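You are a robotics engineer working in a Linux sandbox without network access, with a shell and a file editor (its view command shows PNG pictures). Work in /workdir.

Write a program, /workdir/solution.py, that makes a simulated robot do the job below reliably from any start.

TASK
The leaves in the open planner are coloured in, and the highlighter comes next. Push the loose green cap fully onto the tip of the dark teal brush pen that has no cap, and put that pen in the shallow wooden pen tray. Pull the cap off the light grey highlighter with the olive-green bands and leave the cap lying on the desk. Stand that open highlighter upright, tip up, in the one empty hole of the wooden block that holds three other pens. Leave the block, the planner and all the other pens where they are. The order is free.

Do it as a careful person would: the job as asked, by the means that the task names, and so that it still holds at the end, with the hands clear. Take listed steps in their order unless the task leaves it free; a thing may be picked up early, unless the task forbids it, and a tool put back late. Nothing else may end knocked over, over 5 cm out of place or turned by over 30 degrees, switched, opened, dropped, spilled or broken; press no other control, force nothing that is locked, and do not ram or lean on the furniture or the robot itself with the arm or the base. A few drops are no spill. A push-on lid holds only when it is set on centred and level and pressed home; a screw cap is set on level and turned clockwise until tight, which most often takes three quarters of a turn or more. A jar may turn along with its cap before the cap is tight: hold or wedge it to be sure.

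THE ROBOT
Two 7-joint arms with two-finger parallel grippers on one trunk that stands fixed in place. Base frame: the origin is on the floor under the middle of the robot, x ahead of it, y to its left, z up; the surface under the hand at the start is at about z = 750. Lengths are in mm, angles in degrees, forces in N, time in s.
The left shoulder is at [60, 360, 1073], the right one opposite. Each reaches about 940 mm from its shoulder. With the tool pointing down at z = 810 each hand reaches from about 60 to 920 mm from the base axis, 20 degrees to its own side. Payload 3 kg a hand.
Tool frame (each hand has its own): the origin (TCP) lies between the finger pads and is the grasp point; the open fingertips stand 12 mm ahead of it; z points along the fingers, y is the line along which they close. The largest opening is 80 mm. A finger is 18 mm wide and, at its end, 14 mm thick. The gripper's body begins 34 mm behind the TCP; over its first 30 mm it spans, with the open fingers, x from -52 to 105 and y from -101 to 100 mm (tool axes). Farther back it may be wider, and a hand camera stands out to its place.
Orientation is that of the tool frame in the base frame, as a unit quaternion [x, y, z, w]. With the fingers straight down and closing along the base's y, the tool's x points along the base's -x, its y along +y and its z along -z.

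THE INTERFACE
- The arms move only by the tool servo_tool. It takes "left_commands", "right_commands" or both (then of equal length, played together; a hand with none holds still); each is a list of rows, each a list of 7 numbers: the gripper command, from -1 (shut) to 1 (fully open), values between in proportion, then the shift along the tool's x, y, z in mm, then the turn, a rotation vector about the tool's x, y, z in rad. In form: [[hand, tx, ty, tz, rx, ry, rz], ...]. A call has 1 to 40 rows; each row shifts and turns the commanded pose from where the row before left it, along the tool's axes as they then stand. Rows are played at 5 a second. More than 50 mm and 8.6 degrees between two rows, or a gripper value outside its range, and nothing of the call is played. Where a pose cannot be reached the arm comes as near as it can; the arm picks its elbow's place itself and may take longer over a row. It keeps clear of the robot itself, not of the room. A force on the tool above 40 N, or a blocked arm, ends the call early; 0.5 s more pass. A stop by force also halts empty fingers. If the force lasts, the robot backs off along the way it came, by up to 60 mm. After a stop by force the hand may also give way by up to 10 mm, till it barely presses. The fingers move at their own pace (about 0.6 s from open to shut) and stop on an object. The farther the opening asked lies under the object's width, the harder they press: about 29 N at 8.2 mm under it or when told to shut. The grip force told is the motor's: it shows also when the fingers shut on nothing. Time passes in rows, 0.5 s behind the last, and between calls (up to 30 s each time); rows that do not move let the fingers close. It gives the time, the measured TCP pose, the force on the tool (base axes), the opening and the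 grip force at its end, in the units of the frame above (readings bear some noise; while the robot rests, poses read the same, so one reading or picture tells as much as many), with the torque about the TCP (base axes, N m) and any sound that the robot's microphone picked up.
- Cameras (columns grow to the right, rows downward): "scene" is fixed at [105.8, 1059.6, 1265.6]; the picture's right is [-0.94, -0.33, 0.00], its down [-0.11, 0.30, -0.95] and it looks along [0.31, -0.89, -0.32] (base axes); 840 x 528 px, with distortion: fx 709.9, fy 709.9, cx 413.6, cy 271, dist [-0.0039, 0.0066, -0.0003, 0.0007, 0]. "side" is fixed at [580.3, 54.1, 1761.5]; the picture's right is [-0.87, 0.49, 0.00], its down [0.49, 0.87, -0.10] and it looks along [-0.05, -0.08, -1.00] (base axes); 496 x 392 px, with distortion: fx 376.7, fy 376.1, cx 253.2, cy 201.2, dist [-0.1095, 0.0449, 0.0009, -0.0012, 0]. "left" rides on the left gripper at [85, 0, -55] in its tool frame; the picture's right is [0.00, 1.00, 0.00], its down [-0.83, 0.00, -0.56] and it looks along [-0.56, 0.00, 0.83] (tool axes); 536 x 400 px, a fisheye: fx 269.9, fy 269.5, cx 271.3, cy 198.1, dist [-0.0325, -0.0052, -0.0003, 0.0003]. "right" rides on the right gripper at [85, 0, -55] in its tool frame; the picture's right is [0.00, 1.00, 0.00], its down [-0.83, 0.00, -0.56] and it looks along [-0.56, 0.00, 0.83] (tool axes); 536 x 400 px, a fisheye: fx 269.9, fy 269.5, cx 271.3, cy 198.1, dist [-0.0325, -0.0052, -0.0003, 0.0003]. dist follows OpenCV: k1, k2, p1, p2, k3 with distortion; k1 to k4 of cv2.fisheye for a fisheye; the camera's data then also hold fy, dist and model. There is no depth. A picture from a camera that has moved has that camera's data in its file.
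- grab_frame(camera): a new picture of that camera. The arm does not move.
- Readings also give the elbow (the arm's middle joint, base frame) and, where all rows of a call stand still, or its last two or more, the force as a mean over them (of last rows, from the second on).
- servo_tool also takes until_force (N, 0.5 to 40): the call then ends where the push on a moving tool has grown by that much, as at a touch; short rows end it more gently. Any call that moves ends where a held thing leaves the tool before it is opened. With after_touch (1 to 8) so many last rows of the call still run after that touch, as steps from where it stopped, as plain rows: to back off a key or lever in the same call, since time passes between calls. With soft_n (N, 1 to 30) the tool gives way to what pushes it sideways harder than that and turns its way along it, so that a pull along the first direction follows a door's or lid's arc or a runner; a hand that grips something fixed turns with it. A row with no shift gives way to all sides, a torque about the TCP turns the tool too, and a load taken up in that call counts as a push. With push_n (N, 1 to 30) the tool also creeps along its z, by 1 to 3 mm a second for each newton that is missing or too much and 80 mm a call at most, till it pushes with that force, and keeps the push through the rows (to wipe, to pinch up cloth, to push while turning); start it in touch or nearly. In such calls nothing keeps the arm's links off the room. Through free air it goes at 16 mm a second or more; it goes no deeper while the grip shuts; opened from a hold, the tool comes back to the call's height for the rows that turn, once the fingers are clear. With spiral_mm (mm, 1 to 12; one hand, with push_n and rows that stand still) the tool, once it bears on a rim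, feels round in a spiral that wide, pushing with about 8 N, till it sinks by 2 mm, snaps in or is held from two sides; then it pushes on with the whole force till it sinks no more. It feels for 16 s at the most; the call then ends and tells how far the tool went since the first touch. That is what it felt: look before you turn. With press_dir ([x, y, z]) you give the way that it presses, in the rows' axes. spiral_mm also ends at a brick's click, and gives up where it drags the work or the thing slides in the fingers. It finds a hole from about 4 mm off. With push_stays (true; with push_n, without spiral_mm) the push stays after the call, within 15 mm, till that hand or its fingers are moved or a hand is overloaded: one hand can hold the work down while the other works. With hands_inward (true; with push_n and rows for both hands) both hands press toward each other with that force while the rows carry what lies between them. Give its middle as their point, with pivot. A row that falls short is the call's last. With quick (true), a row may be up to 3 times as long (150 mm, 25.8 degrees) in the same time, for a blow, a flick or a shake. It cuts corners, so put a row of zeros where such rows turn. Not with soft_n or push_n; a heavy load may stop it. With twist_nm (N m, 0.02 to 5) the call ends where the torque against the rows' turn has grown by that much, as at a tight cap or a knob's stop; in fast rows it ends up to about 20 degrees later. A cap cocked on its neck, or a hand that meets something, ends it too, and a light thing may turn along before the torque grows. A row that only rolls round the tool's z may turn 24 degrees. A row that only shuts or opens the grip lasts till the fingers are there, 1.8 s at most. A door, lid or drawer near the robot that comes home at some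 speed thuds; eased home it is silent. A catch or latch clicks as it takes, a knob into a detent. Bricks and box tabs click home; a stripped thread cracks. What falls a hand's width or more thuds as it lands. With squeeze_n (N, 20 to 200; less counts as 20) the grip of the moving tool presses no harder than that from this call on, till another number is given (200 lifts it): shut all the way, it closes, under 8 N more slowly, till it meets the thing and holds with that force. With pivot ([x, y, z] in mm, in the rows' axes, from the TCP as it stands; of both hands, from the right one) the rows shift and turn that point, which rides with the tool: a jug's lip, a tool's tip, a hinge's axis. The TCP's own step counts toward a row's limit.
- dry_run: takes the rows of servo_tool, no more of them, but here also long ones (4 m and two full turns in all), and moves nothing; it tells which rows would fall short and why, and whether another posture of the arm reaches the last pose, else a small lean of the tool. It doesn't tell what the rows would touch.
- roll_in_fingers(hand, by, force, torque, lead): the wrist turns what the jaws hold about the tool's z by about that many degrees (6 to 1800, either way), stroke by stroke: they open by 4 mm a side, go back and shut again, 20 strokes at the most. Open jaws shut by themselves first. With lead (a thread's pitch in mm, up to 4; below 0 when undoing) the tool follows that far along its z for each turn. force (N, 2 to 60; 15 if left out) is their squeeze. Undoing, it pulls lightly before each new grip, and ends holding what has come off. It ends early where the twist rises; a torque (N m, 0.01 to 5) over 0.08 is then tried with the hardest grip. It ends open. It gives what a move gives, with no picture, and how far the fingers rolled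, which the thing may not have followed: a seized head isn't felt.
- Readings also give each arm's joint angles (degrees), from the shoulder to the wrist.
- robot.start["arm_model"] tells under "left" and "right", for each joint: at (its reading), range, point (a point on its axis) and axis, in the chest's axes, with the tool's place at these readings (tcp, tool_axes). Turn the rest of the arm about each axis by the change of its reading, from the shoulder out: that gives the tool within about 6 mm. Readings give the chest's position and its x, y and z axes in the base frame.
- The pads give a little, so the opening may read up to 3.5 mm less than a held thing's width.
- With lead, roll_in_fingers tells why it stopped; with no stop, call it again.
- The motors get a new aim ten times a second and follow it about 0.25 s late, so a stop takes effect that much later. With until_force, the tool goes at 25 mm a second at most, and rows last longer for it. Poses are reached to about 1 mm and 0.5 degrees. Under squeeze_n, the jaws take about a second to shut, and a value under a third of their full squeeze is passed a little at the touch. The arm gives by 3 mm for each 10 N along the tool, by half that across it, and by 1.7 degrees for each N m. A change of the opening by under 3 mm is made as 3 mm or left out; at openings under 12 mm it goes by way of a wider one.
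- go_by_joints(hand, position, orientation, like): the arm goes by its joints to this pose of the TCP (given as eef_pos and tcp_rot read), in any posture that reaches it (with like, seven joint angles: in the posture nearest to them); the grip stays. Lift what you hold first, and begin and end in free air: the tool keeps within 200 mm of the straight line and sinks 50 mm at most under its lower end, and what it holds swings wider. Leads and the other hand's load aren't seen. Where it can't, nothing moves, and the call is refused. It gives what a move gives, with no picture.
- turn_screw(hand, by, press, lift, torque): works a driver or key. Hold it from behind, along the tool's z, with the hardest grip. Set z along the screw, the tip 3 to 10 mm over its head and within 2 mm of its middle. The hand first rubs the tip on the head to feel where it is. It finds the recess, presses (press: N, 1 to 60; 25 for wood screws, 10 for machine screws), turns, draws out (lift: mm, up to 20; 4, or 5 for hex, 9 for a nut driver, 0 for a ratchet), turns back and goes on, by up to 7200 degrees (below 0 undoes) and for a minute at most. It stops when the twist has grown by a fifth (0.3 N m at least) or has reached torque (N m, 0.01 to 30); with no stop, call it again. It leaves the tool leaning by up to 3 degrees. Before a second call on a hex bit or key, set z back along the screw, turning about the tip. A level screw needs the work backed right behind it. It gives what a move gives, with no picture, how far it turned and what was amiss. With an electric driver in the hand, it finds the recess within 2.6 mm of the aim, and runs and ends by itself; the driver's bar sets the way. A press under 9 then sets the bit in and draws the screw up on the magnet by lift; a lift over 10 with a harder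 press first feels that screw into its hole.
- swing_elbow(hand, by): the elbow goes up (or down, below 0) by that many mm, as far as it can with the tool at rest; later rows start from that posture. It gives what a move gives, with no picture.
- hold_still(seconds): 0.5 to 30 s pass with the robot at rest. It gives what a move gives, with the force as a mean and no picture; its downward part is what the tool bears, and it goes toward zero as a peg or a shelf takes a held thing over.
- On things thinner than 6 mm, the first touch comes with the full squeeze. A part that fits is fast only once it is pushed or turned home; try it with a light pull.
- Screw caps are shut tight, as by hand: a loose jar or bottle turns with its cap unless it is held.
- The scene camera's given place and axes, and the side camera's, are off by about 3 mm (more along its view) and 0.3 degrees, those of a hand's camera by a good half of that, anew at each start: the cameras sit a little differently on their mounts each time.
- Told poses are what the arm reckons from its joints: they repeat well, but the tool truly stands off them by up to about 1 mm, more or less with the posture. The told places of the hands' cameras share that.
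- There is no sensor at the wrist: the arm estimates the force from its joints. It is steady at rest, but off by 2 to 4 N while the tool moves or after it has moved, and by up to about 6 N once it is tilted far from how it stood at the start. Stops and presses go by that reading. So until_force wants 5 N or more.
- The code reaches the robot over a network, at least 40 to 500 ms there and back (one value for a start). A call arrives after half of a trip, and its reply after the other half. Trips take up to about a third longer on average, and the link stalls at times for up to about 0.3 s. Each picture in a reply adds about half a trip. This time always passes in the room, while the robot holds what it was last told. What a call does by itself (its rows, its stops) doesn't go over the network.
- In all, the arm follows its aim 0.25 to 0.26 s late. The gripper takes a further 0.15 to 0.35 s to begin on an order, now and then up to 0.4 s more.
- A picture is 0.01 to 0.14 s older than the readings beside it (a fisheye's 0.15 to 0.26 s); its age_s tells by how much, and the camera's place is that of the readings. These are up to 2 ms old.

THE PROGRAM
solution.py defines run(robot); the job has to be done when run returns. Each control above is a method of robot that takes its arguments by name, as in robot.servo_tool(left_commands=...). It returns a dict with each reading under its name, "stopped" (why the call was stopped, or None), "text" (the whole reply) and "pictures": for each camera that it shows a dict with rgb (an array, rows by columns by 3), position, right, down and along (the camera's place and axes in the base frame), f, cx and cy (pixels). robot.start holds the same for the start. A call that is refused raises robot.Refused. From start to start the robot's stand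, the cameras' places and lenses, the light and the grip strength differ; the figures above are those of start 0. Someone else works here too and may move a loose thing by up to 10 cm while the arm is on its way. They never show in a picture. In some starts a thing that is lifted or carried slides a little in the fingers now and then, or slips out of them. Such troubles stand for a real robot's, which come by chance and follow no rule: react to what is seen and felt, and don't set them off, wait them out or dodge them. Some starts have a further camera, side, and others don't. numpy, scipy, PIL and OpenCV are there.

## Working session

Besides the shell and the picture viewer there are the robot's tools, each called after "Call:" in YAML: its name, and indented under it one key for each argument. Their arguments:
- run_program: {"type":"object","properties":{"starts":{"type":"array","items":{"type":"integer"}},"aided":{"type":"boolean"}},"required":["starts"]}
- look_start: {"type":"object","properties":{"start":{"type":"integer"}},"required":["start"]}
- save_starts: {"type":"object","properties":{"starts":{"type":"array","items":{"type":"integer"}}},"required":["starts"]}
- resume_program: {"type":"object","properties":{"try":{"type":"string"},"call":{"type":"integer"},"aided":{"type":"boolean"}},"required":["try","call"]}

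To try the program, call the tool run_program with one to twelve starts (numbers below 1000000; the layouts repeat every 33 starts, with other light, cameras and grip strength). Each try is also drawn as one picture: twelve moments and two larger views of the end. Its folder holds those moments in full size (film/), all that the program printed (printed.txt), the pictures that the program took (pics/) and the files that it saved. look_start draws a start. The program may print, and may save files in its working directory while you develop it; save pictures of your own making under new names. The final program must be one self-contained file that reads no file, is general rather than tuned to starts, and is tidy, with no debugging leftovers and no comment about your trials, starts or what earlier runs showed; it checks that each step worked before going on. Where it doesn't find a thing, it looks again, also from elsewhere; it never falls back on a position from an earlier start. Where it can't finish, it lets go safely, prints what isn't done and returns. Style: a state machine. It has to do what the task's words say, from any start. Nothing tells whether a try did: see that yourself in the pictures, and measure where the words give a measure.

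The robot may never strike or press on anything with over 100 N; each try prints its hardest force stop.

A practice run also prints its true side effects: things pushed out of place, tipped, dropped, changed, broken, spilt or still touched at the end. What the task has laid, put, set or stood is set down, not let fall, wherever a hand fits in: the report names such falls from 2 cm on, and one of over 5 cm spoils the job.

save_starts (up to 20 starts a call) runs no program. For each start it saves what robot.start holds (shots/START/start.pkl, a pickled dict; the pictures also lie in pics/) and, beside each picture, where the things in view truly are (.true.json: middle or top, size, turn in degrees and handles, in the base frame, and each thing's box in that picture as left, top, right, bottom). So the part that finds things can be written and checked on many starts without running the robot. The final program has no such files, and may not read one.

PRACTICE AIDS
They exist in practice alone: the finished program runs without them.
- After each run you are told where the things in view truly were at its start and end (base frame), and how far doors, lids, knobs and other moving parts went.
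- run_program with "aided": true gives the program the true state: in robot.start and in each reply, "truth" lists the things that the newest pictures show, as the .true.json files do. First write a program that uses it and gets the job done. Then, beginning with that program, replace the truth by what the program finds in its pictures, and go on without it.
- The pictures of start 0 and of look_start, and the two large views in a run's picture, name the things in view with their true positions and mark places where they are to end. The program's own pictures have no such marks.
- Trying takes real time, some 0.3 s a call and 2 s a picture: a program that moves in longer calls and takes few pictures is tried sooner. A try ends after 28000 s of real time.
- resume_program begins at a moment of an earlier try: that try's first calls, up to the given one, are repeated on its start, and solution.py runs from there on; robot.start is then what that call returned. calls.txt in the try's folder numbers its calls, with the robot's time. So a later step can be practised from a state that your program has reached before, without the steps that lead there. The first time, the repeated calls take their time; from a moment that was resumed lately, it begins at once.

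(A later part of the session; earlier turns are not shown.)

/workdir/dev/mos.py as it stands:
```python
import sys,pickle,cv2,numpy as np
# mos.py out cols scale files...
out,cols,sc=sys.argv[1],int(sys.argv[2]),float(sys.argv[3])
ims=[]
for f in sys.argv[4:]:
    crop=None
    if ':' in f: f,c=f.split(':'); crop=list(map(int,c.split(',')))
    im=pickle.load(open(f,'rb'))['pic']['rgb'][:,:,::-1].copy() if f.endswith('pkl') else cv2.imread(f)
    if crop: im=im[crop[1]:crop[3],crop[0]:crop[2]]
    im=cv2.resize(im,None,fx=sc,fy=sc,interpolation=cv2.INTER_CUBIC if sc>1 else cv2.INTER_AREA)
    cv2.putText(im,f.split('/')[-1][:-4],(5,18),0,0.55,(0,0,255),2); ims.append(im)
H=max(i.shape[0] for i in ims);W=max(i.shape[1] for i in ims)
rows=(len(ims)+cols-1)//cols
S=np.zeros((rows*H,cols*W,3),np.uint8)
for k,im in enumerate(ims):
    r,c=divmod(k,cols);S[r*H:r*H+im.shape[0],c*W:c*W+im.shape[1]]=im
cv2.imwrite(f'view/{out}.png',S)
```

Call:
run_program:
  starts: [6,7,8,10]
  aided: true

```text
start 6: the program ran to its end; ended at 185 s after 133 calls; force stops 0; side effects: none; picture: runs/011_start6/film.png
truly, at the start (base frame, mm): sage brush pen middle [818.0, -104.0, 767.0], turned 13.0 degrees; pen tray top [500.0, -150.0, 755.0], turned -90.0 degrees; olive highlighter middle [468.0, 100.0, 756.0], turned -90.0 degrees; marker stand's hole top [570.0, 256.0, 754.0], turned 90.0 degrees; blush highlighter cap middle [571.0, 230.0, 872.0], turned 180.0 degrees; sepia fineliner cap middle [571.0, 204.0, 872.0], turned 180.0 degrees; black fineliner cap middle [571.0, 178.0, 872.0], turned 180.0 degrees; blush highlighter middle [570.0, 230.0, 816.0], turned 180.0 degrees; sepia fineliner middle [570.0, 204.0, 816.0], turned 180.0 degrees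; black fineliner middle [570.0, 178.0, 816.0], turned 180.0 degrees; marker stand middle [570.0, 217.0, 779.0], turned 90.0 degrees; sand pen cap middle [535.0, 330.0, 756.0], turned 90.0 degrees; ochre pen cap middle [535.0, 380.0, 756.0], turned 90.0 degrees; sand brush pen middle [611.0, 330.0, 755.0], turned 90.0 degrees; ochre brush pen middle [611.0, 380.0, 755.0], turned 90.0 degrees; brick pen cap middle [570.0, -167.0, 761.0], turned -90.0 degrees
truly, at the end (base frame, mm): sage brush pen middle [506.0, -222.0, 760.0], turned 90.0 degrees; pen tray top [500.0, -150.0, 755.0], turned -90.0 degrees; olive highlighter middle [570.0, 257.0, 816.0], turned 1.0 degrees; marker stand's hole top [570.0, 256.0, 754.0], turned 90.0 degrees; blush highlighter cap middle [571.0, 230.0, 872.0], turned 180.0 degrees; sepia fineliner cap middle [571.0, 204.0, 872.0], turned 180.0 degrees; blush highlighter middle [570.0, 230.0, 816.0], turned 180.0 degrees; black fineliner cap middle [571.0, 178.0, 872.0], turned 180.0 degrees; sepia fineliner middle [570.0, 204.0, 816.0], turned 180.0 degrees; sand pen cap middle [535.0, 330.0, 756.0], turned 90.0 degrees; sand brush pen middle [611.0, 330.0, 755.0], turned 90.0 degrees; marker stand middle [570.0, 217.0, 779.0], turned 90.0 degrees; ochre pen cap middle [535.0, 380.0, 756.0], turned 90.0 degrees; ochre brush pen middle [611.0, 380.0, 755.0], turned 90.0 degrees; black fineliner middle [570.0, 178.0, 816.0], turned 180.0 degrees; binder clip lever middle [746.0, 206.0, 765.0], turned to 31.5 degrees (shut 0.0, open 67.0)
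truly, parts that move: binder clip lever turns from 0 (shut) to 68 (open) degrees: 31.4 at the start, 31.4 to 32 on the way, 32 at the end; planner cover turns from 0 (shut) to 180 (open) degrees: 177.9 at the start, 177.9 to 177.9 on the way, 177.9 at the end; planner spine turns from -2 (shut) to 93 (open) degrees: 89 at the start, 89 to 89 on the way, 89 at the end; binder clip lever turns from 0 (shut) to 68 (open) degrees: 32 at the start, 32 to 32 on the way, 32 at the end; binder clip lever turns from 0 (shut) to 67 (open) degrees: 31.5 at the start, 31.5 to 31.5 on the way, 31.5 at the end; binder clip lever turns from 0 (shut) to 68 (open) degrees: 32 at the start, 32 to 32 on the way, 32 at the end; binder clip lever turns from 0 (shut) to 67 (open) degrees: 31.5 at the start, 31.5 to 31.5 on the way, 31.5 at the end; binder clip lever turns from 0 (shut) to 68 (open) degrees: 32 at the start, 32 to 32 on the way, 32 at the end
mv 168.9 r [457. 203. 973.] err [ 0.9 -1.   0.1] 0.1 F [0.9, -0.1, 1.9] o 79.7 q [ 31  24  26 110 -53  30  70]
 mv 170.4 l [570. 262. 894.] err [ 0.1  0.  -0.3] 0.2 F [-1.0, 1.3, -0.9] o 10.2 q [-12  35  -1 120  78  96  24]
 mv 171.2 l [570. 262. 894.] err [ 0.   0.3 -0.1] 0.2 F [-0.9, 1.1, -0.8] o 10.2 q [-12  35  -1 120  78  96  24]
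   TRUTH olive highlighter ([570.0, 256.0, 876.0], 1.0, 0)
 mv 174.3 l [570. 262. 882.] err [0.2 0.6 0.1] 0.4 F [-1.5, 1.7, -1.6] o 10.2 q [-12  36  -1 120  78  95  24]
STOP stopped in row 27 (left hand): the force on the to
 mv 180.6 l [570. 262. 830.] err [0.2 0.9 4.2] 0.3 F [-1.8, 2.1, -1.5] o 10.2 q [-11  43  -2 116  79  95  20]
 jaws left 22 22.1 0.1 [-1.6, 2.1, -2.3] None
 mv 183.8 l [570. 323. 834.] err [-0.5 -0.6 -0.6] 0.1 F [-1.2, 1.5, -0.5] o 22.1 q [-16  45  -4 112  74 100  21]
 mv 185.1 l [570. 322. 914.] err [0.7 0.3 0.5] 0.3 F [-1.6, 0.9, 0.2] o 79.7 q [-16  34  -4 118  74 101  27]
   TRUTH olive highlighter ([570.0, 257.0, 816.0], 1.0, 0)

start 7: the program ran to its end; ended at 187 s after 133 calls; force stops 0; side effects: none; picture: runs/011_start7/film.png
truly, at the start (base frame, mm): sage brush pen middle [768.0, -154.0, 767.0], turned 13.0 degrees; pen tray top [450.0, -200.0, 755.0], turned -90.0 degrees; olive highlighter middle [418.0, 50.0, 756.0], turned -90.0 degrees; marker stand's hole top [520.0, 206.0, 754.0], turned 90.0 degrees; blush highlighter cap middle [521.0, 180.0, 872.0], turned 180.0 degrees; sepia fineliner cap middle [521.0, 154.0, 872.0], turned 180.0 degrees; black fineliner cap middle [521.0, 128.0, 872.0], turned 180.0 degrees; blush highlighter middle [520.0, 180.0, 816.0], turned 180.0 degrees; sepia fineliner middle [520.0, 154.0, 816.0], turned 180.0 degrees; sand brush pen middle [561.0, 280.0, 755.0], turned 90.0 degrees; black fineliner middle [520.0, 128.0, 816.0], turned 180.0 degrees; ochre brush pen middle [561.0, 330.0, 755.0], turned 90.0 degrees; marker stand middle [520.0, 167.0, 779.0], turned 90.0 degrees; sand pen cap middle [485.0, 280.0, 756.0], turned 90.0 degrees; ochre pen cap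 middle [485.0, 330.0, 756.0], turned 90.0 degrees; binder clip lever middle [701.0, 131.0, 765.0], turned to 32.9 degrees (shut 0.0, open 67.0)
truly, at the end (base frame, mm): sage brush pen middle [456.0, -272.0, 760.0], turned 90.0 degrees; pen tray top [450.0, -200.0, 755.0], turned -90.0 degrees; olive highlighter middle [521.0, 206.0, 816.0], turned 0.0 degrees; marker stand's hole top [520.0, 206.0, 754.0], turned 90.0 degrees; blush highlighter cap middle [521.0, 180.0, 872.0], turned 180.0 degrees; sepia fineliner cap middle [521.0, 154.0, 872.0], turned 180.0 degrees; blush highlighter middle [520.0, 180.0, 816.0], turned 180.0 degrees; black fineliner cap middle [521.0, 128.0, 872.0], turned 180.0 degrees; sepia fineliner middle [520.0, 154.0, 816.0], turned 180.0 degrees; sand pen cap middle [485.0, 280.0, 756.0], turned 90.0 degrees; sand brush pen middle [561.0, 280.0, 755.0], turned 90.0 degrees; marker stand middle [520.0, 167.0, 779.0], turned 90.0 degrees; ochre pen cap middle [485.0, 330.0, 756.0], turned 90.0 degrees; ochre brush pen middle [561.0, 330.0, 755.0], turned 90.0 degrees; black fineliner middle [520.0, 128.0, 816.0], turned 180.0 degrees; binder clip lever middle [702.0, 130.0, 765.0], turned to 32.2 degrees (shut 0.0, open 67.0)
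truly, parts that move: binder clip lever turns from 0 (shut) to 67 (open) degrees: 32.9 at the start, 32.2 to 33.5 on the way, 32.2 at the end; binder clip lever turns from 0 (shut) to 68 (open) degrees: 31.4 at the start, 31.4 to 31.4 on the way, 31.4 at the end; planner cover turns from 0 (shut) to 180 (open) degrees: 177.9 at the start, 177.9 to 177.9 on the way, 177.9 at the end; binder clip lever turns from 0 (shut) to 67 (open) degrees: 32.8 at the start, 32.2 to 33.8 on the way, 33.8 at the end; binder clip lever turns from 0 (shut) to 68 (open) degrees: 31.4 at the start, 31.4 to 31.4 on the way, 31.4 at the end

 mv 169.6 r [407. 153. 973.] err [-0.4  1.   0. ] 0.2 F [3.4, 0.1, -0.2] o 80.2 q [ 24  14  32 124 -55  27  76]
 mv 171.2 l [520. 212. 894.] err [ 0.1 -0.3 -0.5] 0.5 F [-0.1, -1.8, 0.6] o 9.9 q [ -9  29   1 131  83  92  20]
 mv 171.9 l [520. 212. 894.] err [ 0.5  0.5 -0.2] 0.2 F [0.4, -1.2, 0.3] o 9.9 q [ -9  29   1 131  82  92  20]
   TRUTH olive highlighter ([521.0, 206.0, 876.0], 0.0, 0)
 mv 175.1 l [520. 212. 882.] err [ 0.6  0.8 -0.1] 0.2 F [0.8, -2.5, 0.7] o 9.9 q [ -9  31   1 130  82  92  19]
STOP stopped in row 26 (left hand): the force on the to
 mv 181.1 l [520. 212. 830.] err [0.9 0.6 3.5] 0.2 F [0.6, -2.0, 1.3] o 9.9 q [ -9  39   1 126  82  91  15]
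 jaws left 22 22.0 0.0 [0.9, -1.9, 0.8] None
 mv 184.6 l [521. 273. 834.] err [-0.4 -0.2  0.1] 0.0 F [0.8, -3.2, -0.3] o 22.0 q [-13  40  -2 124  76  95  16]
 mv 186.3 l [521. 272. 914.] err [ 0.1 -0.2 -0.2] 0.1 F [0.6, -3.2, 0.4] o 80.2 q [-13  27  -2 130  76  97  22]
   TRUTH olive highlighter ([521.0, 206.0, 816.0], 0.0, 0)

start 8: the program ran to its end; ended at 223 s after 133 calls; force stops 0; side effects: none; picture: runs/011_start8/film.png
truly, at the start (base frame, mm): sage brush pen middle [768.0, -104.0, 767.0], turned 13.0 degrees; pen tray top [450.0, -150.0, 755.0], turned -90.0 degrees; olive highlighter middle [418.0, 100.0, 756.0], turned -90.0 degrees; marker stand's hole top [520.0, 256.0, 754.0], turned 90.0 degrees; blush highlighter cap middle [521.0, 230.0, 872.0], turned 180.0 degrees; sepia fineliner cap middle [521.0, 204.0, 872.0], turned 180.0 degrees; black fineliner cap middle [521.0, 178.0, 872.0], turned 180.0 degrees; blush highlighter middle [520.0, 230.0, 816.0], turned 180.0 degrees; sepia fineliner middle [520.0, 204.0, 816.0], turned 180.0 degrees; black fineliner middle [520.0, 178.0, 816.0], turned 180.0 degrees; marker stand middle [520.0, 217.0, 779.0], turned 90.0 degrees; sand pen cap middle [485.0, 330.0, 756.0], turned 90.0 degrees; sand brush pen middle [561.0, 330.0, 755.0], turned 90.0 degrees; ochre pen cap middle [485.0, 380.0, 756.0], turned 90.0 degrees; ochre brush pen middle [561.0, 380.0, 755.0], turned 90.0 degrees; brick pen cap middle [520.0, -167.0, 761.0], turned -90.0 degrees
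truly, at the end (base frame, mm): sage brush pen middle [456.0, -222.0, 760.0], turned 90.0 degrees; pen tray top [450.0, -150.0, 755.0], turned -90.0 degrees; olive highlighter middle [521.0, 256.0, 816.0], turned -1.0 degrees; marker stand's hole top [520.0, 256.0, 754.0], turned 90.0 degrees; blush highlighter cap middle [521.0, 230.0, 872.0], turned 180.0 degrees; sepia fineliner cap middle [521.0, 204.0, 872.0], turned 180.0 degrees; blush highlighter middle [520.0, 230.0, 816.0], turned 180.0 degrees; black fineliner cap middle [521.0, 178.0, 872.0], turned 180.0 degrees; sepia fineliner middle [520.0, 204.0, 816.0], turned 180.0 degrees; sand pen cap middle [485.0, 330.0, 756.0], turned 90.0 degrees; sand brush pen middle [561.0, 330.0, 755.0], turned 90.0 degrees; marker stand middle [520.0, 217.0, 779.0], turned 90.0 degrees; ochre pen cap middle [485.0, 380.0, 756.0], turned 90.0 degrees; ochre brush pen middle [561.0, 380.0, 755.0], turned 90.0 degrees; black fineliner middle [520.0, 178.0, 816.0], turned 180.0 degrees; binder clip lever middle [702.0, 180.0, 765.0], turned to 32.2 degrees (shut 0.0, open 67.0)
truly, parts that move: binder clip lever turns from 0 (shut) to 68 (open) degrees: 31.4 at the start, 31.4 to 31.4 on the way, 31.4 at the end; planner cover turns from 0 (shut) to 180 (open) degrees: 177.9 at the start, 177.9 to 177.9 on the way, 177.9 at the end; binder clip lever turns from 0 (shut) to 67 (open) degrees: 32.8 at the start, 32.2 to 32.8 on the way, 32.2 at the end; binder clip lever turns from 0 (shut) to 67 (open) degrees: 32.8 at the start, 31.9 to 33.6 on the way, 32 at the end; binder clip lever turns from 0 (shut) to 68 (open) degrees: 31.4 at the start, 31.4 to 31.4 on the way, 31.4 at the end
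.8 r [407. 203. 973.] err [ 1.   0.8 -1.1] 0.2 F [1.4, -0.1, 0.3] o 80.1 q [ 32  21  29 115 -55  32  76]
 mv 204.3 l [520. 263. 894.] err [-0.5  1.9 -0.4] 0.2 F [1.0, -2.0, -1.2] o 9.9 q [-16  30   1 129  76  94  21]
 mv 205.3 l [520. 263. 894.] err [0.3 0.1 0.1] 0.2 F [1.1, -2.1, -1.9] o 9.9 q [-16  30   1 129  76  94  21]
   TRUTH olive highlighter ([520.0, 256.0, 875.0], -1.0, 0)
 mv 209.7 l [520. 263. 882.] err [-0.1 -0.1  0.1] 0.2 F [0.1, -0.7, -0.8] o 9.9 q [-16  32   1 128  76  94  19]
STOP stopped in row 27 (left hand): the force on the to
 mv 216.0 l [520. 263. 830.] err [ 0.6 -0.1  4.6] 0.4 F [0.4, -2.4, -0.2] o 9.9 q [-16  39   2 124  76  93  16]
 jaws left 22 21.9 0.0 [0.3, -2.4, -1.0] None
 mv 220.2 l [520. 323. 834.] err [-0.5  0.1  0.6] 0.0 F [0.3, -1.0, -2.2] o 21.9 q [-20  41  -2 121  70  97  16]
 mv 222.0 l [520. 323. 915.] err [ 0.4  0.1 -0.5] 0.5 F [-0.6, -2.2, -0.6] o 80.1 q [-20  29  -2 127  71  99  23]
   TRUTH olive highlighter ([521.0, 256.0, 816.0], -1.0, 0)

start 10: the program ran to its end; ended at 217 s after 133 calls; force stops 0; side effects: none; picture: runs/011_start10/film.png
truly, at the start (base frame, mm): sage brush pen middle [768.0, -154.0, 767.0], turned 13.0 degrees; pen tray top [450.0, -200.0, 755.0], turned -90.0 degrees; olive highlighter middle [418.0, 50.0, 756.0], turned -90.0 degrees; marker stand's hole top [520.0, 206.0, 754.0], turned 90.0 degrees; blush highlighter cap middle [521.0, 180.0, 872.0], turned 180.0 degrees; sepia fineliner cap middle [521.0, 154.0, 872.0], turned 180.0 degrees; black fineliner cap middle [521.0, 128.0, 872.0], turned 180.0 degrees; brick brush pen middle [444.0, -217.0, 760.0], turned -90.0 degrees; mist brush pen middle [446.0, -197.0, 760.0], turned -90.0 degrees; brick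 pen cap middle [520.0, -217.0, 761.0], turned -90.0 degrees; pen tray middle [450.0, -200.0, 758.0], turned -90.0 degrees; cocoa brush pen middle [445.0, -176.0, 760.0], turned -90.0 degrees; mist pen cap middle [522.0, -197.0, 761.0], turned -90.0 degrees; cocoa pen cap middle [521.0, -176.0, 761.0], turned -90.0 degrees; sky brush pen middle [444.0, -156.0, 760.0], turned -90.0 degrees; sky pen cap middle [520.0, -156.0, 761.0], turned -90.0 degrees
truly, at the end (base frame, mm): sage brush pen middle [455.0, -273.0, 760.0], turned 90.0 degrees; pen tray top [450.0, -201.0, 755.0], turned -90.0 degrees; olive highlighter middle [520.0, 206.0, 816.0], turned -1.0 degrees; marker stand's hole top [520.0, 206.0, 754.0], turned 90.0 degrees; blush highlighter cap middle [521.0, 180.0, 872.0], turned 180.0 degrees; sepia fineliner cap middle [521.0, 154.0, 872.0], turned 180.0 degrees; blush highlighter middle [520.0, 180.0, 816.0], turned 180.0 degrees; black fineliner cap middle [521.0, 128.0, 872.0], turned 180.0 degrees; sepia fineliner middle [520.0, 154.0, 816.0], turned 180.0 degrees; sand pen cap middle [485.0, 280.0, 756.0], turned 90.0 degrees; sand brush pen middle [561.0, 280.0, 755.0], turned 90.0 degrees; marker stand middle [520.0, 167.0, 779.0], turned 90.0 degrees; ochre pen cap middle [485.0, 330.0, 756.0], turned 90.0 degrees; ochre brush pen middle [561.0, 330.0, 755.0], turned 90.0 degrees; black fineliner middle [520.0, 128.0, 816.0], turned 180.0 degrees; binder clip lever middle [702.0, 130.0, 765.0], turned to 32.3 degrees (shut 0.0, open 67.0)
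truly, parts that move: binder clip lever turns from 0 (shut) to 68 (open) degrees: 31.4 at the start, 31.4 to 31.4 on the way, 31.4 at the end; planner cover turns from 0 (shut) to 180 (open) degrees: 177.9 at the start, 177.9 to 177.9 on the way, 177.9 at the end; binder clip lever turns from 0 (shut) to 67 (open) degrees: 32.5 at the start, 32.2 to 33.7 on the way, 32.3 at the end; binder clip lever turns from 0 (shut) to 67 (open) degrees: 32.5 at the start, 31.9 to 34.2 on the way, 32.1 at the end; binder clip lever turns from 0 (shut) to 68 (open) degrees: 31.4 at the start, 31.4 to 31.4 on the way, 31.4 at the end
 31]
 mv 197.3 r [407. 153. 973.] err [-0.7  0.6  0.2] 0.1 F [0.3, 1.0, 0.5] o 80.0 q [ 23  15  34 124 -56  27  76]
 mv 199.0 l [520. 212. 894.] err [ 0.1 -0.1  0.1] 0.2 F [0.6, 0.8, -1.1] o 9.9 q [ -8  29   0 131  83  93  20]
 mv 200.0 l [520. 212. 894.] err [0.1 0.3 0.2] 0.5 F [1.8, 0.5, -0.6] o 9.9 q [ -7  29   0 131  83  92  20]
   TRUTH olive highlighter ([520.0, 206.0, 876.0], -1.0, 0)
 mv 204.2 l [520. 212. 882.] err [0.3 0.2 0.1] 0.2 F [1.9, 1.4, -0.4] o 9.9 q [ -8  31   0 130  83  93  19]
STOP stopped in row 27 (left hand): the force on the to
 mv 210.6 l [520. 212. 830.] err [-0.1  0.3  3.8] 0.2 F [1.4, 1.7, -0.4] o 9.9 q [ -8  39   0 126  82  92  15]
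 jaws left 22 21.9 0.0 [1.6, 1.6, -1.0] None
 mv 214.9 l [520. 273. 834.] err [-0.1  0.1  0. ] 0.0 F [0.8, 1.4, -1.6] o 21.9 q [-12  40  -3 124  76  96  15]
 mv 216.3 l [520. 273. 914.] err [ 0.4 -0.2 -0.5] 0.2 F [1.0, 1.1, -2.3] o 80.0 q [-12  27  -4 130  76  97  22]
   TRUTH olive highlighter ([520.0, 206.0, 816.0], -1.0, 0)
```

```bash
cd /workdir; grep -v "^ mv" runs/011_start6/printed.txt | cut -c1-110 | head -48; echo; for k in 7 8 10; do grep -E "heard|MOVED|truth off|in hand|STOP" runs/011_start$k/printed.txt | cut -c1-40 | tr '\n' '|'; echo; done; grep "^ mv" runs/011_start6/printed.txt | sed -n '28,44p' | cut -c1-130
```

```text
olive highlighter cap False
sage brush pen True
olive highlighter True
STOP stopped in row 11 (right hand): the force on the t
 jaws right 0 9.3 22.4 [1.5, 0.8, 2.4] None
in hand [-35.1   0.    6.1]
   TRUTH sage brush pen ([818.0, -104.0, 807.0], 17.0, 82)
MOVED sage pen cap [754.  18. 767.] [753.  20. 767.] 145.0
STOP stopped in row 9 (left hand): the force on the too
 jaws left 0 12.2 21.9 [0.1, 0.0, 0.2] None
in hand [-5.2 -0.3  7.9]
   TRUTH sage pen cap ([753.0, 20.0, 807.0], 153.0, 94)
   TRUTH sage brush pen ([654.0, -150.0, 849.0], 30.0, 0)
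STOP stopped in row 11 (right hand): the force on the t
tip [ 654.7936492  -150.38340914  929.59334973]
   TRUTH sage brush pen ([654.0, -151.0, 840.0], 30.0, 0)
   TRUTH sage pen cap ([655.0, -149.0, 970.0], -64.0, 4)
truth off [-1. -2.  0.]
   TRUTH sage brush pen ([654.0, -151.0, 840.0], 30.0, 0)
   TRUTH sage pen cap ([655.0, -151.0, 957.0], -64.0, 4)
STOP stopped in row 24 (left hand): the force on the to
   TRUTH sage brush pen ([654.0, -151.0, 840.0], 30.0, 0)
   TRUTH sage pen cap ([654.0, -151.0, 923.0], -64.0, 4)
 jaws left 26 25.9 0.0 [-1.4, 3.7, 0.7] None
 jaws left 0 0.0 17.3 [-1.3, 1.5, -1.4] None
   TRUTH sage brush pen ([654.0, -151.0, 840.0], 30.0, 0)
   TRUTH sage pen cap ([655.0, -150.0, 916.0], -65.0, 0)
   TRUTH sage brush pen ([654.0, -151.0, 840.0], 30.0, 0)
   TRUTH sage pen cap ([655.0, -151.0, 916.0], -66.0, 0)
STOP stopped in row 18 (right hand): the force on the t
 jaws right 22 22.4 0.0 [0.7, 1.7, 1.1] None
   TRUTH sage brush pen ([506.0, -222.0, 760.0], 90.0, 90)
   TRUTH sage pen cap ([429.0, -221.0, 761.0], 89.0, 91)
STOP stopped in row 9 (left hand): the force on the too
 jaws left 0 10.2 21.8 [0.4, 2.6, 0.7] None
in hand [-17.9   0.3   6.2]
   TRUTH olive highlighter ([468.0, 100.0, 796.0], -90.0, 90)
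   TRUTH olive highlighter ([655.0, -156.0, 857.0], 1.0, 0)
   TRUTH olive highlighter cap ([654.0, -156.0, 913.0], 1.0, 0)
 jaws right 0 12.5 21.9 [0.2, 2.0, 4.2] None
    heard: pop
   TRUTH olive highlighter ([655.0, -157.0, 857.0], 1.0, 0)
   TRUTH olive highlighter cap ([655.0, -157.0, 953.0], 1.0, 0)
STOP stopped in row 14 (right hand): the force on the t
 jaws right 26 26.2 0.1 [0.0, 0.1, 1.8] None
   TRUTH olive highlighter cap ([656.0, -153.0, 755.0], 91.0, 91)
   TRUTH olive highlighter ([570.0, 256.0, 876.0], 1.0, 0)
STOP stopped in row 27 (left hand): the force on the to

STOP stopped in row 10 (right hand): the|in hand [-36.5   0.3   6.2]|STOP stopped in row 7 (left hand): the f|in hand [-5.5 -0.3  7.8]|STOP stopped in row 13 (right hand): the|truth off [-1. -1.  0.]|STOP stopped in row 31 (left hand): the |STOP stopped in row 14 (left hand): the |STOP stopped in row 19 (right hand): the|STOP stopped in row 9 (left hand): the f|in hand [-18.2   0.3   6. ]|    heard: pop|STOP stopped in row 13 (right hand): the|STOP stopped in row 26 (left hand): the |
STOP stopped in row 11 (right hand): the|in hand [-35.3   0.2   6.1]|STOP stopped in row 6 (left hand): the f|in hand [-5.1  0.1  8.6]|STOP stopped in row 12 (right hand): the|truth off [0. 1. 0.]|STOP stopped in row 30 (left hand): the |STOP stopped in row 16 (left hand): the |STOP stopped in row 19 (right hand): the|STOP stopped in row 8 (left hand): the f|in hand [-17.8  -0.1   7. ]|    heard: pop|STOP stopped in row 13 (right hand): the|STOP stopped in row 27 (left hand): the |
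STOP stopped in row 11 (right hand): the|in hand [-35.5  -0.    5.9]|STOP stopped in row 8 (left hand): the f|in hand [-4.7 -0.   8.2]|STOP stopped in row 14 (right hand): the|truth off [0. 0. 0.]|STOP stopped in row 12 (left hand): the |STOP stopped in row 19 (right hand): the|STOP stopped in row 9 (left hand): the f|in hand [-17.7   0.1   6.3]|    heard: pop|STOP stopped in row 14 (right hand): the|STOP stopped in row 27 (left hand): the |
 mv 57.5 l [ 655. -142.  962.] err [-0.1 -0.7  0.3] 0.0 F [-2.3, 1.4, -2.2] o 12.2 q [ 24  45   7  89 108  67  41]
 mv 63.1 l [ 655. -142.  917.] err [-0.4 -1.2 11. ] 0.0 F [-1.4, 3.8, 0.6] o 12.2 q [ 24  49   7  88 108  68  38]
 mv 66.2 l [ 654. -144.  968.] err [ 0.5  0.7 -0.2] 0.0 F [-1.3, 1.5, -1.4] o 25.9 q [ 23  45   8  90 107  66  41]
 mv 69.0 l [ 655. -150.  968.] err [ 0.  -0.5  0.1] 0.0 F [-2.1, 1.4, -0.7] o 0.0 q [ 24  45   8  89 107  66  41]
 mv 73.7 l [ 655. -150.  948.] err [-0.1  0.7  1.3] 0.1 F [-0.3, 0.3, 2.2] o 0.0 q [ 23  47   8  88 108  66  40]
 mv 74.8 l [ 654. -150.  948.] err [ 0.1 -0.2  0.7] 0.2 F [-0.3, 0.4, 3.9] o 0.0 q [ 23  47   8  88 108  66  40]
 mv 76.0 l [ 655. -150.  948.] err [ 0.2 -0.3  0.8] 0.1 F [-0.4, 0.5, 5.2] o 0.0 q [ 23  47   8  88 108  66  40]
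 mv 77.2 l [ 655. -150.  948.] err [0.  0.  0.8] 0.1 F [-0.4, 0.5, 5.2] o 0.0 q [ 23  47   8  88 108  66  40]
 mv 78.3 l [ 655. -150.  948.] err [ 0.3 -0.5  0.7] 0.0 F [-0.3, 0.5, 6.7] o 0.0 q [ 23  48   8  88 108  66  40]
 mv 79.5 l [ 655. -151.  948.] err [-0.1  0.3  0.7] 0.2 F [-0.5, 0.3, 8.5] o 0.0 q [ 23  48   8  88 108  66  40]
 mv 80.7 l [ 655. -150.  948.] err [ 0.5 -0.6  0.7] 0.2 F [-1.1, 1.0, 10.0] o 0.0 q [ 23  48   8  87 108  66  40]
 mv 81.9 l [ 656. -151.  948.] err [0.  0.  0.8] 0.0 F [-1.1, 1.0, 9.8] o 0.0 q [ 23  48   8  87 108  66  40]
 mv 83.1 l [ 656. -151.  948.] err [-0.2  0.1  0.8] 0.1 F [-1.2, 1.9, 11.3] o 0.0 q [ 23  48   8  88 108  66  40]
 mv 84.0 l [ 655. -151.  969.] err [-0.8  1.5 -7.5] 0.5 F [-0.5, 3.2, -1.7] o 0.0 q [ 23  46   8  88 107  66  41]
 mv 85.5 l [ 655.  -22. 1009.] err [-0.5 -1.5 -0.1] 0.1 F [-0.7, -0.2, 0.1] o 0.0 q [ 15  32   4 104 102  76  42]
 mv 87.8 l [ 580.  250. 1010.] err [ 1.   1.4 -0.7] 0.0 F [-2.2, 2.4, 1.2] o 0.0 q [ -5  20  -8 124  82  99  35]
 mv 87.8 r [ 620. -300.  940.] err [-0.4  0.4  0.4] 0.0 F [4.3, 0.1, 5.6] o 9.3 q [-19  35   4 111  75  97  34]
```

```bash
cd /workdir; python3 dev/mos.py a 3 1 runs/011_start7/{j1L,j1R,j2L,j2R,j4L,j5R}.pkl; python3 dev/mos.py b 3 1 runs/011_start8/{u0L,u0R,b0L,b2L,b2R,b4R}.pkl
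```

```text
(no output)
```

View /workdir/view/a.png

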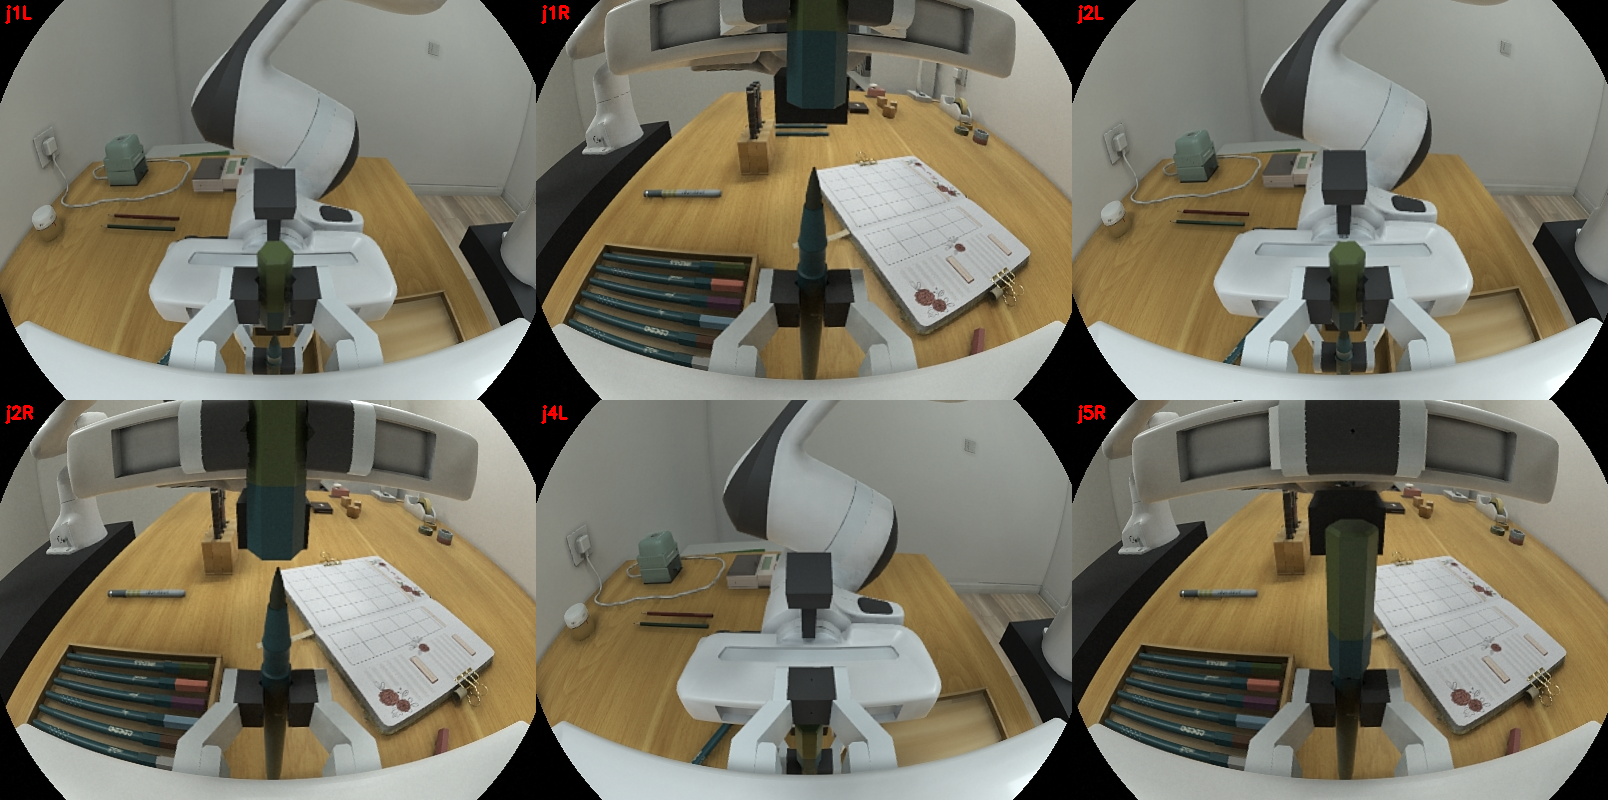

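View /workdir/view/b.png

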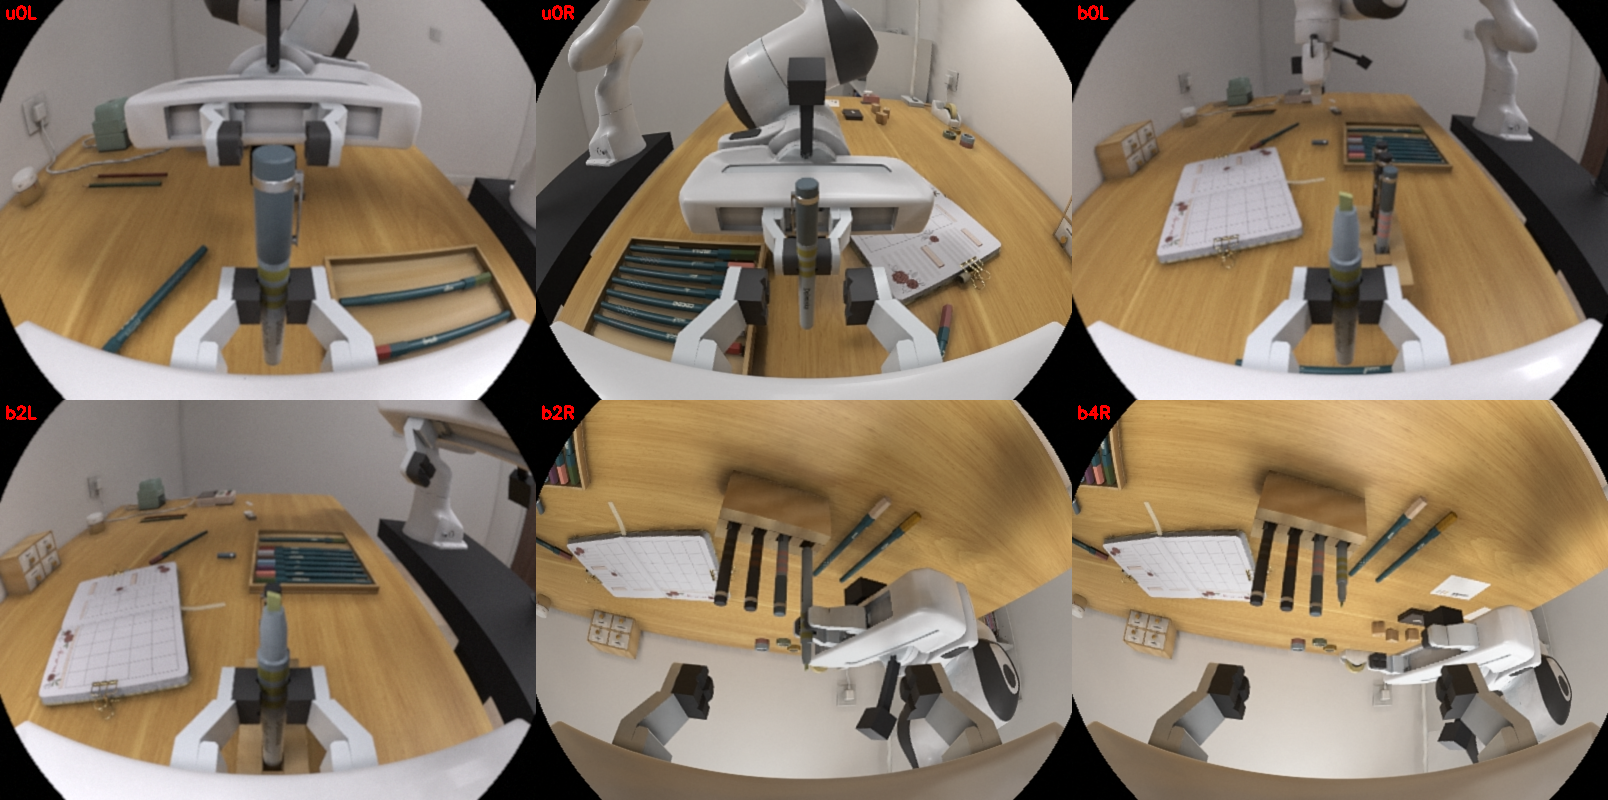

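```bash
cd /workdir; cat > dev/v0.py <<'E'
import pickle,numpy as np,cv2,glob,json
from scipy.spatial.transform import Rotation as Rot
def unit(v):
    v=np.asarray(v,float); return v/np.linalg.norm(v)
def load(f):
    d=pickle.load(open(f,'rb')); t=d.get('truth') or []
    if isinstance(t,dict): t=t['things']
    d['T']={x['name']:x for x in t}; return d
def proj(pic,P):
    A=np.array([pic['right'],pic['down'],pic['along']],float); q=(P-np.array(pic['position']))@A.T
    r=np.hypot(q[...,0],q[...,1])+1e-9; th=np.arctan2(r,q[...,2]); k=pic['dist']; t2=th*th
    d=th*(1+t2*(k[0]+t2*(k[1]+t2*(k[2]+t2*k[3]))))/r
    return np.stack([pic['f']*d*q[...,0]+pic['cx'],pic['fy']*d*q[...,1]+pic['cy']],-1)
def bill(pic,c,a,s0,s1,w=14,k=7):
    f=np.array(pic['position'])-c; f=unit(f-(f@a)*a); n=np.cross(a,f)
    S,W=np.meshgrid(np.arange(s0*k,s1*k)/k,np.arange(-w*k,w*k)/k)
    uv=proj(pic,c+S[...,None]*a+W[...,None]*n).astype(np.float32)
    im=cv2.remap(pic['rgb'][:,:,::-1].copy(),uv[...,0],uv[...,1],cv2.INTER_CUBIC)
    im=(255*(im/255.)**0.7).astype(np.uint8)
    for s in range(int(np.ceil(s0/5))*5,int(s1),5):
        x=int((s-s0)*k); cv2.line(im,(x,0),(x,14 if s%10==0 else 7),(0,0,255),1)
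        if s%10==0: cv2.putText(im,str(s),(x+2,24),0,0.4,(0,0,255),1)
    for ww in(-5,0,5): cv2.line(im,(0,(w+ww)*k),(12,(w+ww)*k),(0,0,255),1)
    return im
def hv(a,e=0):
    a,e=np.radians([a,e]);return np.array([np.cos(a)*np.cos(e),np.sin(a)*np.cos(e),np.sin(e)])
def stack(ims,name):
    W=max(i.shape[1] for i in ims); cv2.imwrite(f'/workdir/view/{name}.png',np.vstack([np.pad(i,((0,2),(0,W-i.shape[1]),(0,0))) for i in ims]))
E
cat > dev/b1.py <<'E'
from v0 import *
ims=[]
def B(f,name,a,s0,s1):
    d=load(f'/workdir/runs/{f}.pkl'); t=d['T'][name]; print(f,t['centre'],t['yaw'],t['tilt'],t['size'],np.round(d['pic']['position']))
    return bill(d['pic'],np.array(t['centre'],float),a,s0,s1)
up=np.array([0,0,1.])
ims.append(B('011_start8/pen_near','sage brush pen',hv(103,8),-100,100))
ims.append(B('011_start8/pen_hover','sage brush pen',hv(103,8),-100,100))
ims.append(B('011_start8/hl_near','olive highlighter',hv(180),-100,100))
ims.append(np.hstack([B('011_start8/j2R','sage brush pen',up,40,100),B('011_start8/cap_near','sage pen cap',hv(61),-32,32),B('011_start8/j2R','sage pen cap',up,-32,32)]))
ims.append(B('011_start8/u1R','olive highlighter',up,-100,100) if 'olive highlighter' in load('/workdir/runs/011_start8/u1R.pkl')['T'] else ims[0][:1])
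ims.append(B('011_start8/b2R','olive highlighter',up,-100,100))
stack(ims,'a')
E
cd dev; python3 b1.py
```

```text
011_start8/pen_near [768.0, -104.0, 767.0] 13.0 82 [10.0, 10.0, 179.0] [753. -37. 896.]
011_start8/pen_hover [768.0, -104.0, 767.0] 13.0 82 [10.0, 10.0, 179.0] [745.  -1. 867.]
011_start8/hl_near [418.0, 100.0, 756.0] -90.0 90 [11.0, 11.0, 124.0] [347. 100. 887.]
011_start8/j2R [605.0, -150.0, 840.0] 31.0 0 [10.0, 10.0, 179.0] [ 605. -212.  961.]
011_start8/cap_near [670.0, 48.0, 767.0] 151.0 90 [14.0, 12.0, 48.0] [703. 110. 898.]
011_start8/j2R [605.0, -150.0, 957.0] 1.0 0 [14.0, 12.0, 48.0] [ 605. -212.  961.]
011_start8/u1R [605.0, -156.0, 857.0] -1.0 0 [11.0, 11.0, 124.0] [ 606. -216. 1038.]
011_start8/b2R [520.0, 256.0, 875.0] -1.0 0 [11.0, 11.0, 124.0] [317. 161. 976.]
```

View /workdir/view/a.png

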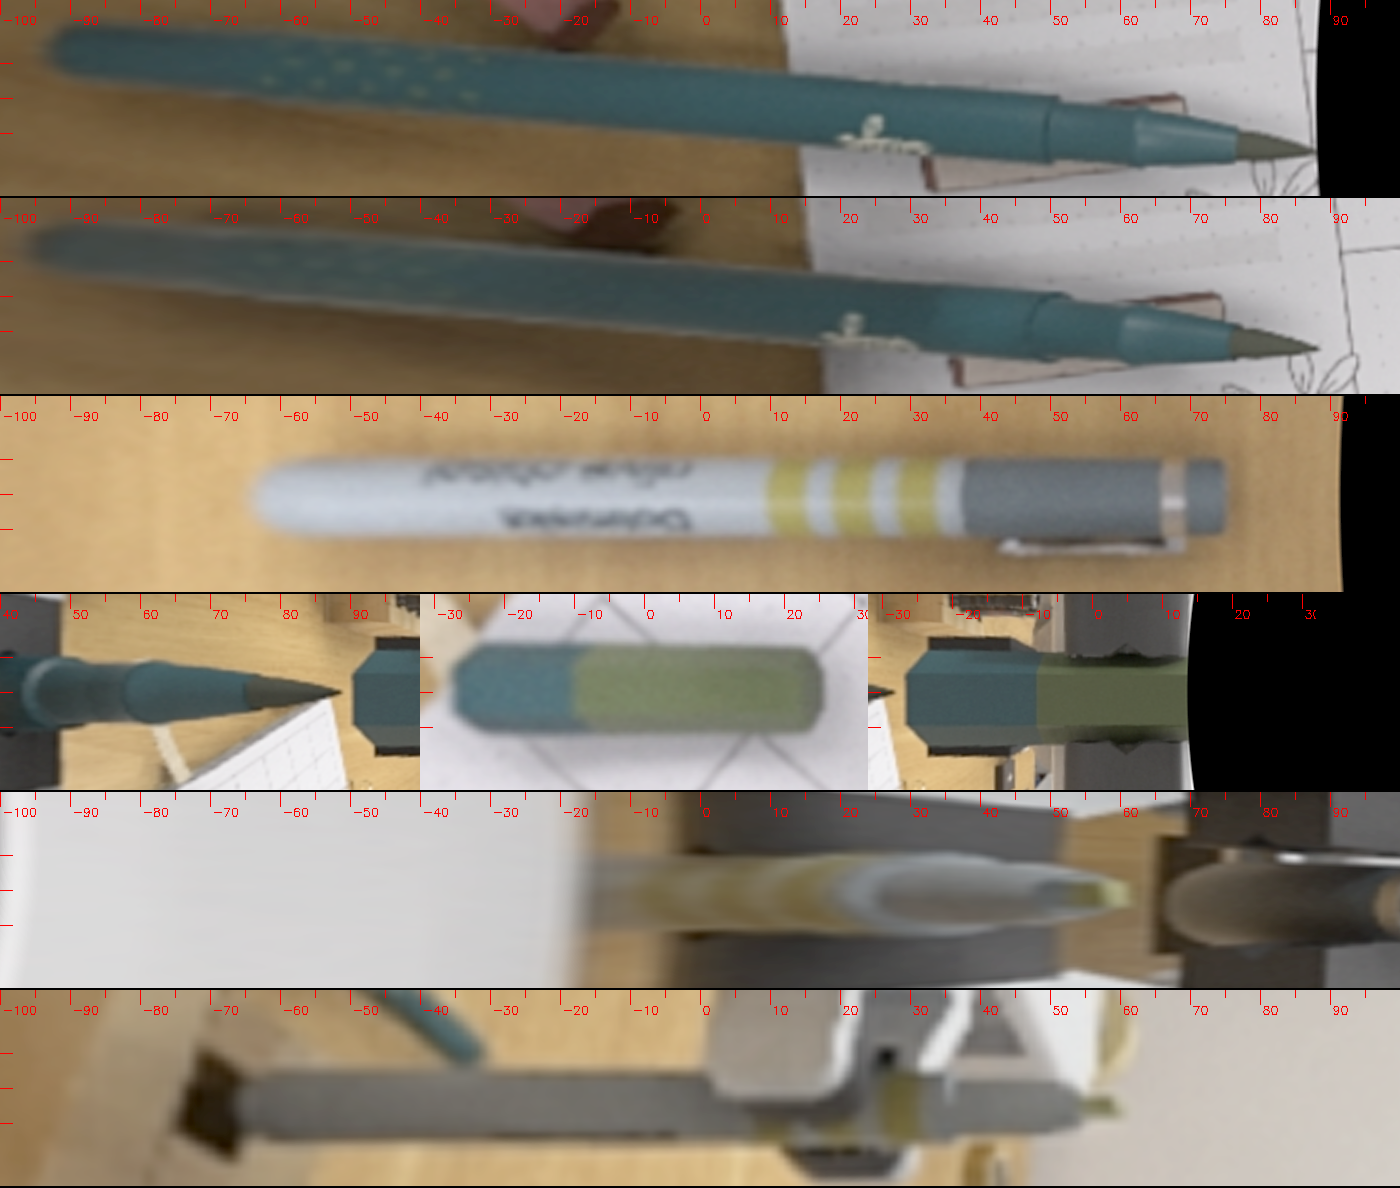

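```bash
cd /workdir/dev; cat > c1.py <<'E'
from v0 import *
np.set_printoptions(precision=2,suppress=True,linewidth=170)
def desk(rgb):
    p=rgb[::4,::4].reshape(-1,3).astype(float)+1; L=np.log(p); u=L[:,0]-L[:,1]; v=L[:,1]-L[:,2]
    m=(u>.08)&(u<.5)&(v>.3)&(v<1.1)&(p[:,0]>70)&(p[:,0]<250)
    return np.median(u[m]),np.median(v[m]),np.median(p[m,1]),m.mean()
for k in(6,7,8,10):
    for cam in('left','right'):
        R=[]
        for f in sorted(glob.glob(f'/workdir/runs/011_start{k}/*.pkl')):
            d=load(f)
            if d['cam']==cam: R.append(desk(d['pic']['rgb']))
        R=np.array(R); print(k,cam,R.mean(0),R.std(0),R.min(0),R.max(0))
R=np.array([desk(pickle.load(open(f'/workdir/shots/{k}/start.pkl','rb'))['pictures'][c]['rgb']) for k in range(40) for c in('left','right')])
print(R.mean(0),R.std(0),R.min(0),R.max(0))
E
python3 c1.py; cd ..; python3 dev/mos.py a 3 1 runs/011_start{6,7,10}/ovR.pkl runs/011_start{6,7,10}/ovL.pkl
```

```text
6 left [  0.19   0.48 138.47   0.35] [ 0.01  0.02 19.38  0.17] [  0.18   0.44 116.     0.16] [  0.21   0.51 180.     0.74]
6 right [  0.19   0.48 134.77   0.38] [ 0.01  0.02 19.97  0.13] [  0.17   0.45 111.     0.18] [  0.21   0.52 173.     0.56]
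7 left [  0.18   0.51 128.16   0.39] [ 0.01  0.03 21.05  0.18] [ 0.16  0.46 99.    0.2 ] [  0.2    0.55 171.     0.73]
7 right [  0.2    0.53 142.64   0.39] [ 0.01  0.02 18.88  0.15] [  0.18   0.5  115.     0.17] [  0.22   0.57 179.     0.6 ]
8 left [  0.25   0.48 127.05   0.38] [ 0.01  0.03 13.32  0.18] [  0.23   0.42 103.     0.18] [  0.27   0.51 150.     0.73]
8 right [  0.24   0.51 128.45   0.39] [ 0.01  0.02 16.61  0.15] [ 0.23  0.49 91.    0.16] [  0.27   0.54 155.     0.6 ]
10 left [  0.22   0.51 133.26   0.39] [ 0.01  0.03 13.77  0.18] [  0.2    0.44 107.     0.19] [  0.24   0.54 164.     0.75]
10 right [  0.23   0.48 162.5    0.32] [ 0.01  0.02 15.28  0.11] [  0.22   0.46 128.     0.18] [  0.25   0.51 184.     0.57]
[  0.22   0.51 160.38   0.52] [ 0.03  0.04 13.51  0.07] [  0.16   0.43 131.     0.32] [  0.35   0.64 190.     0.66]
```

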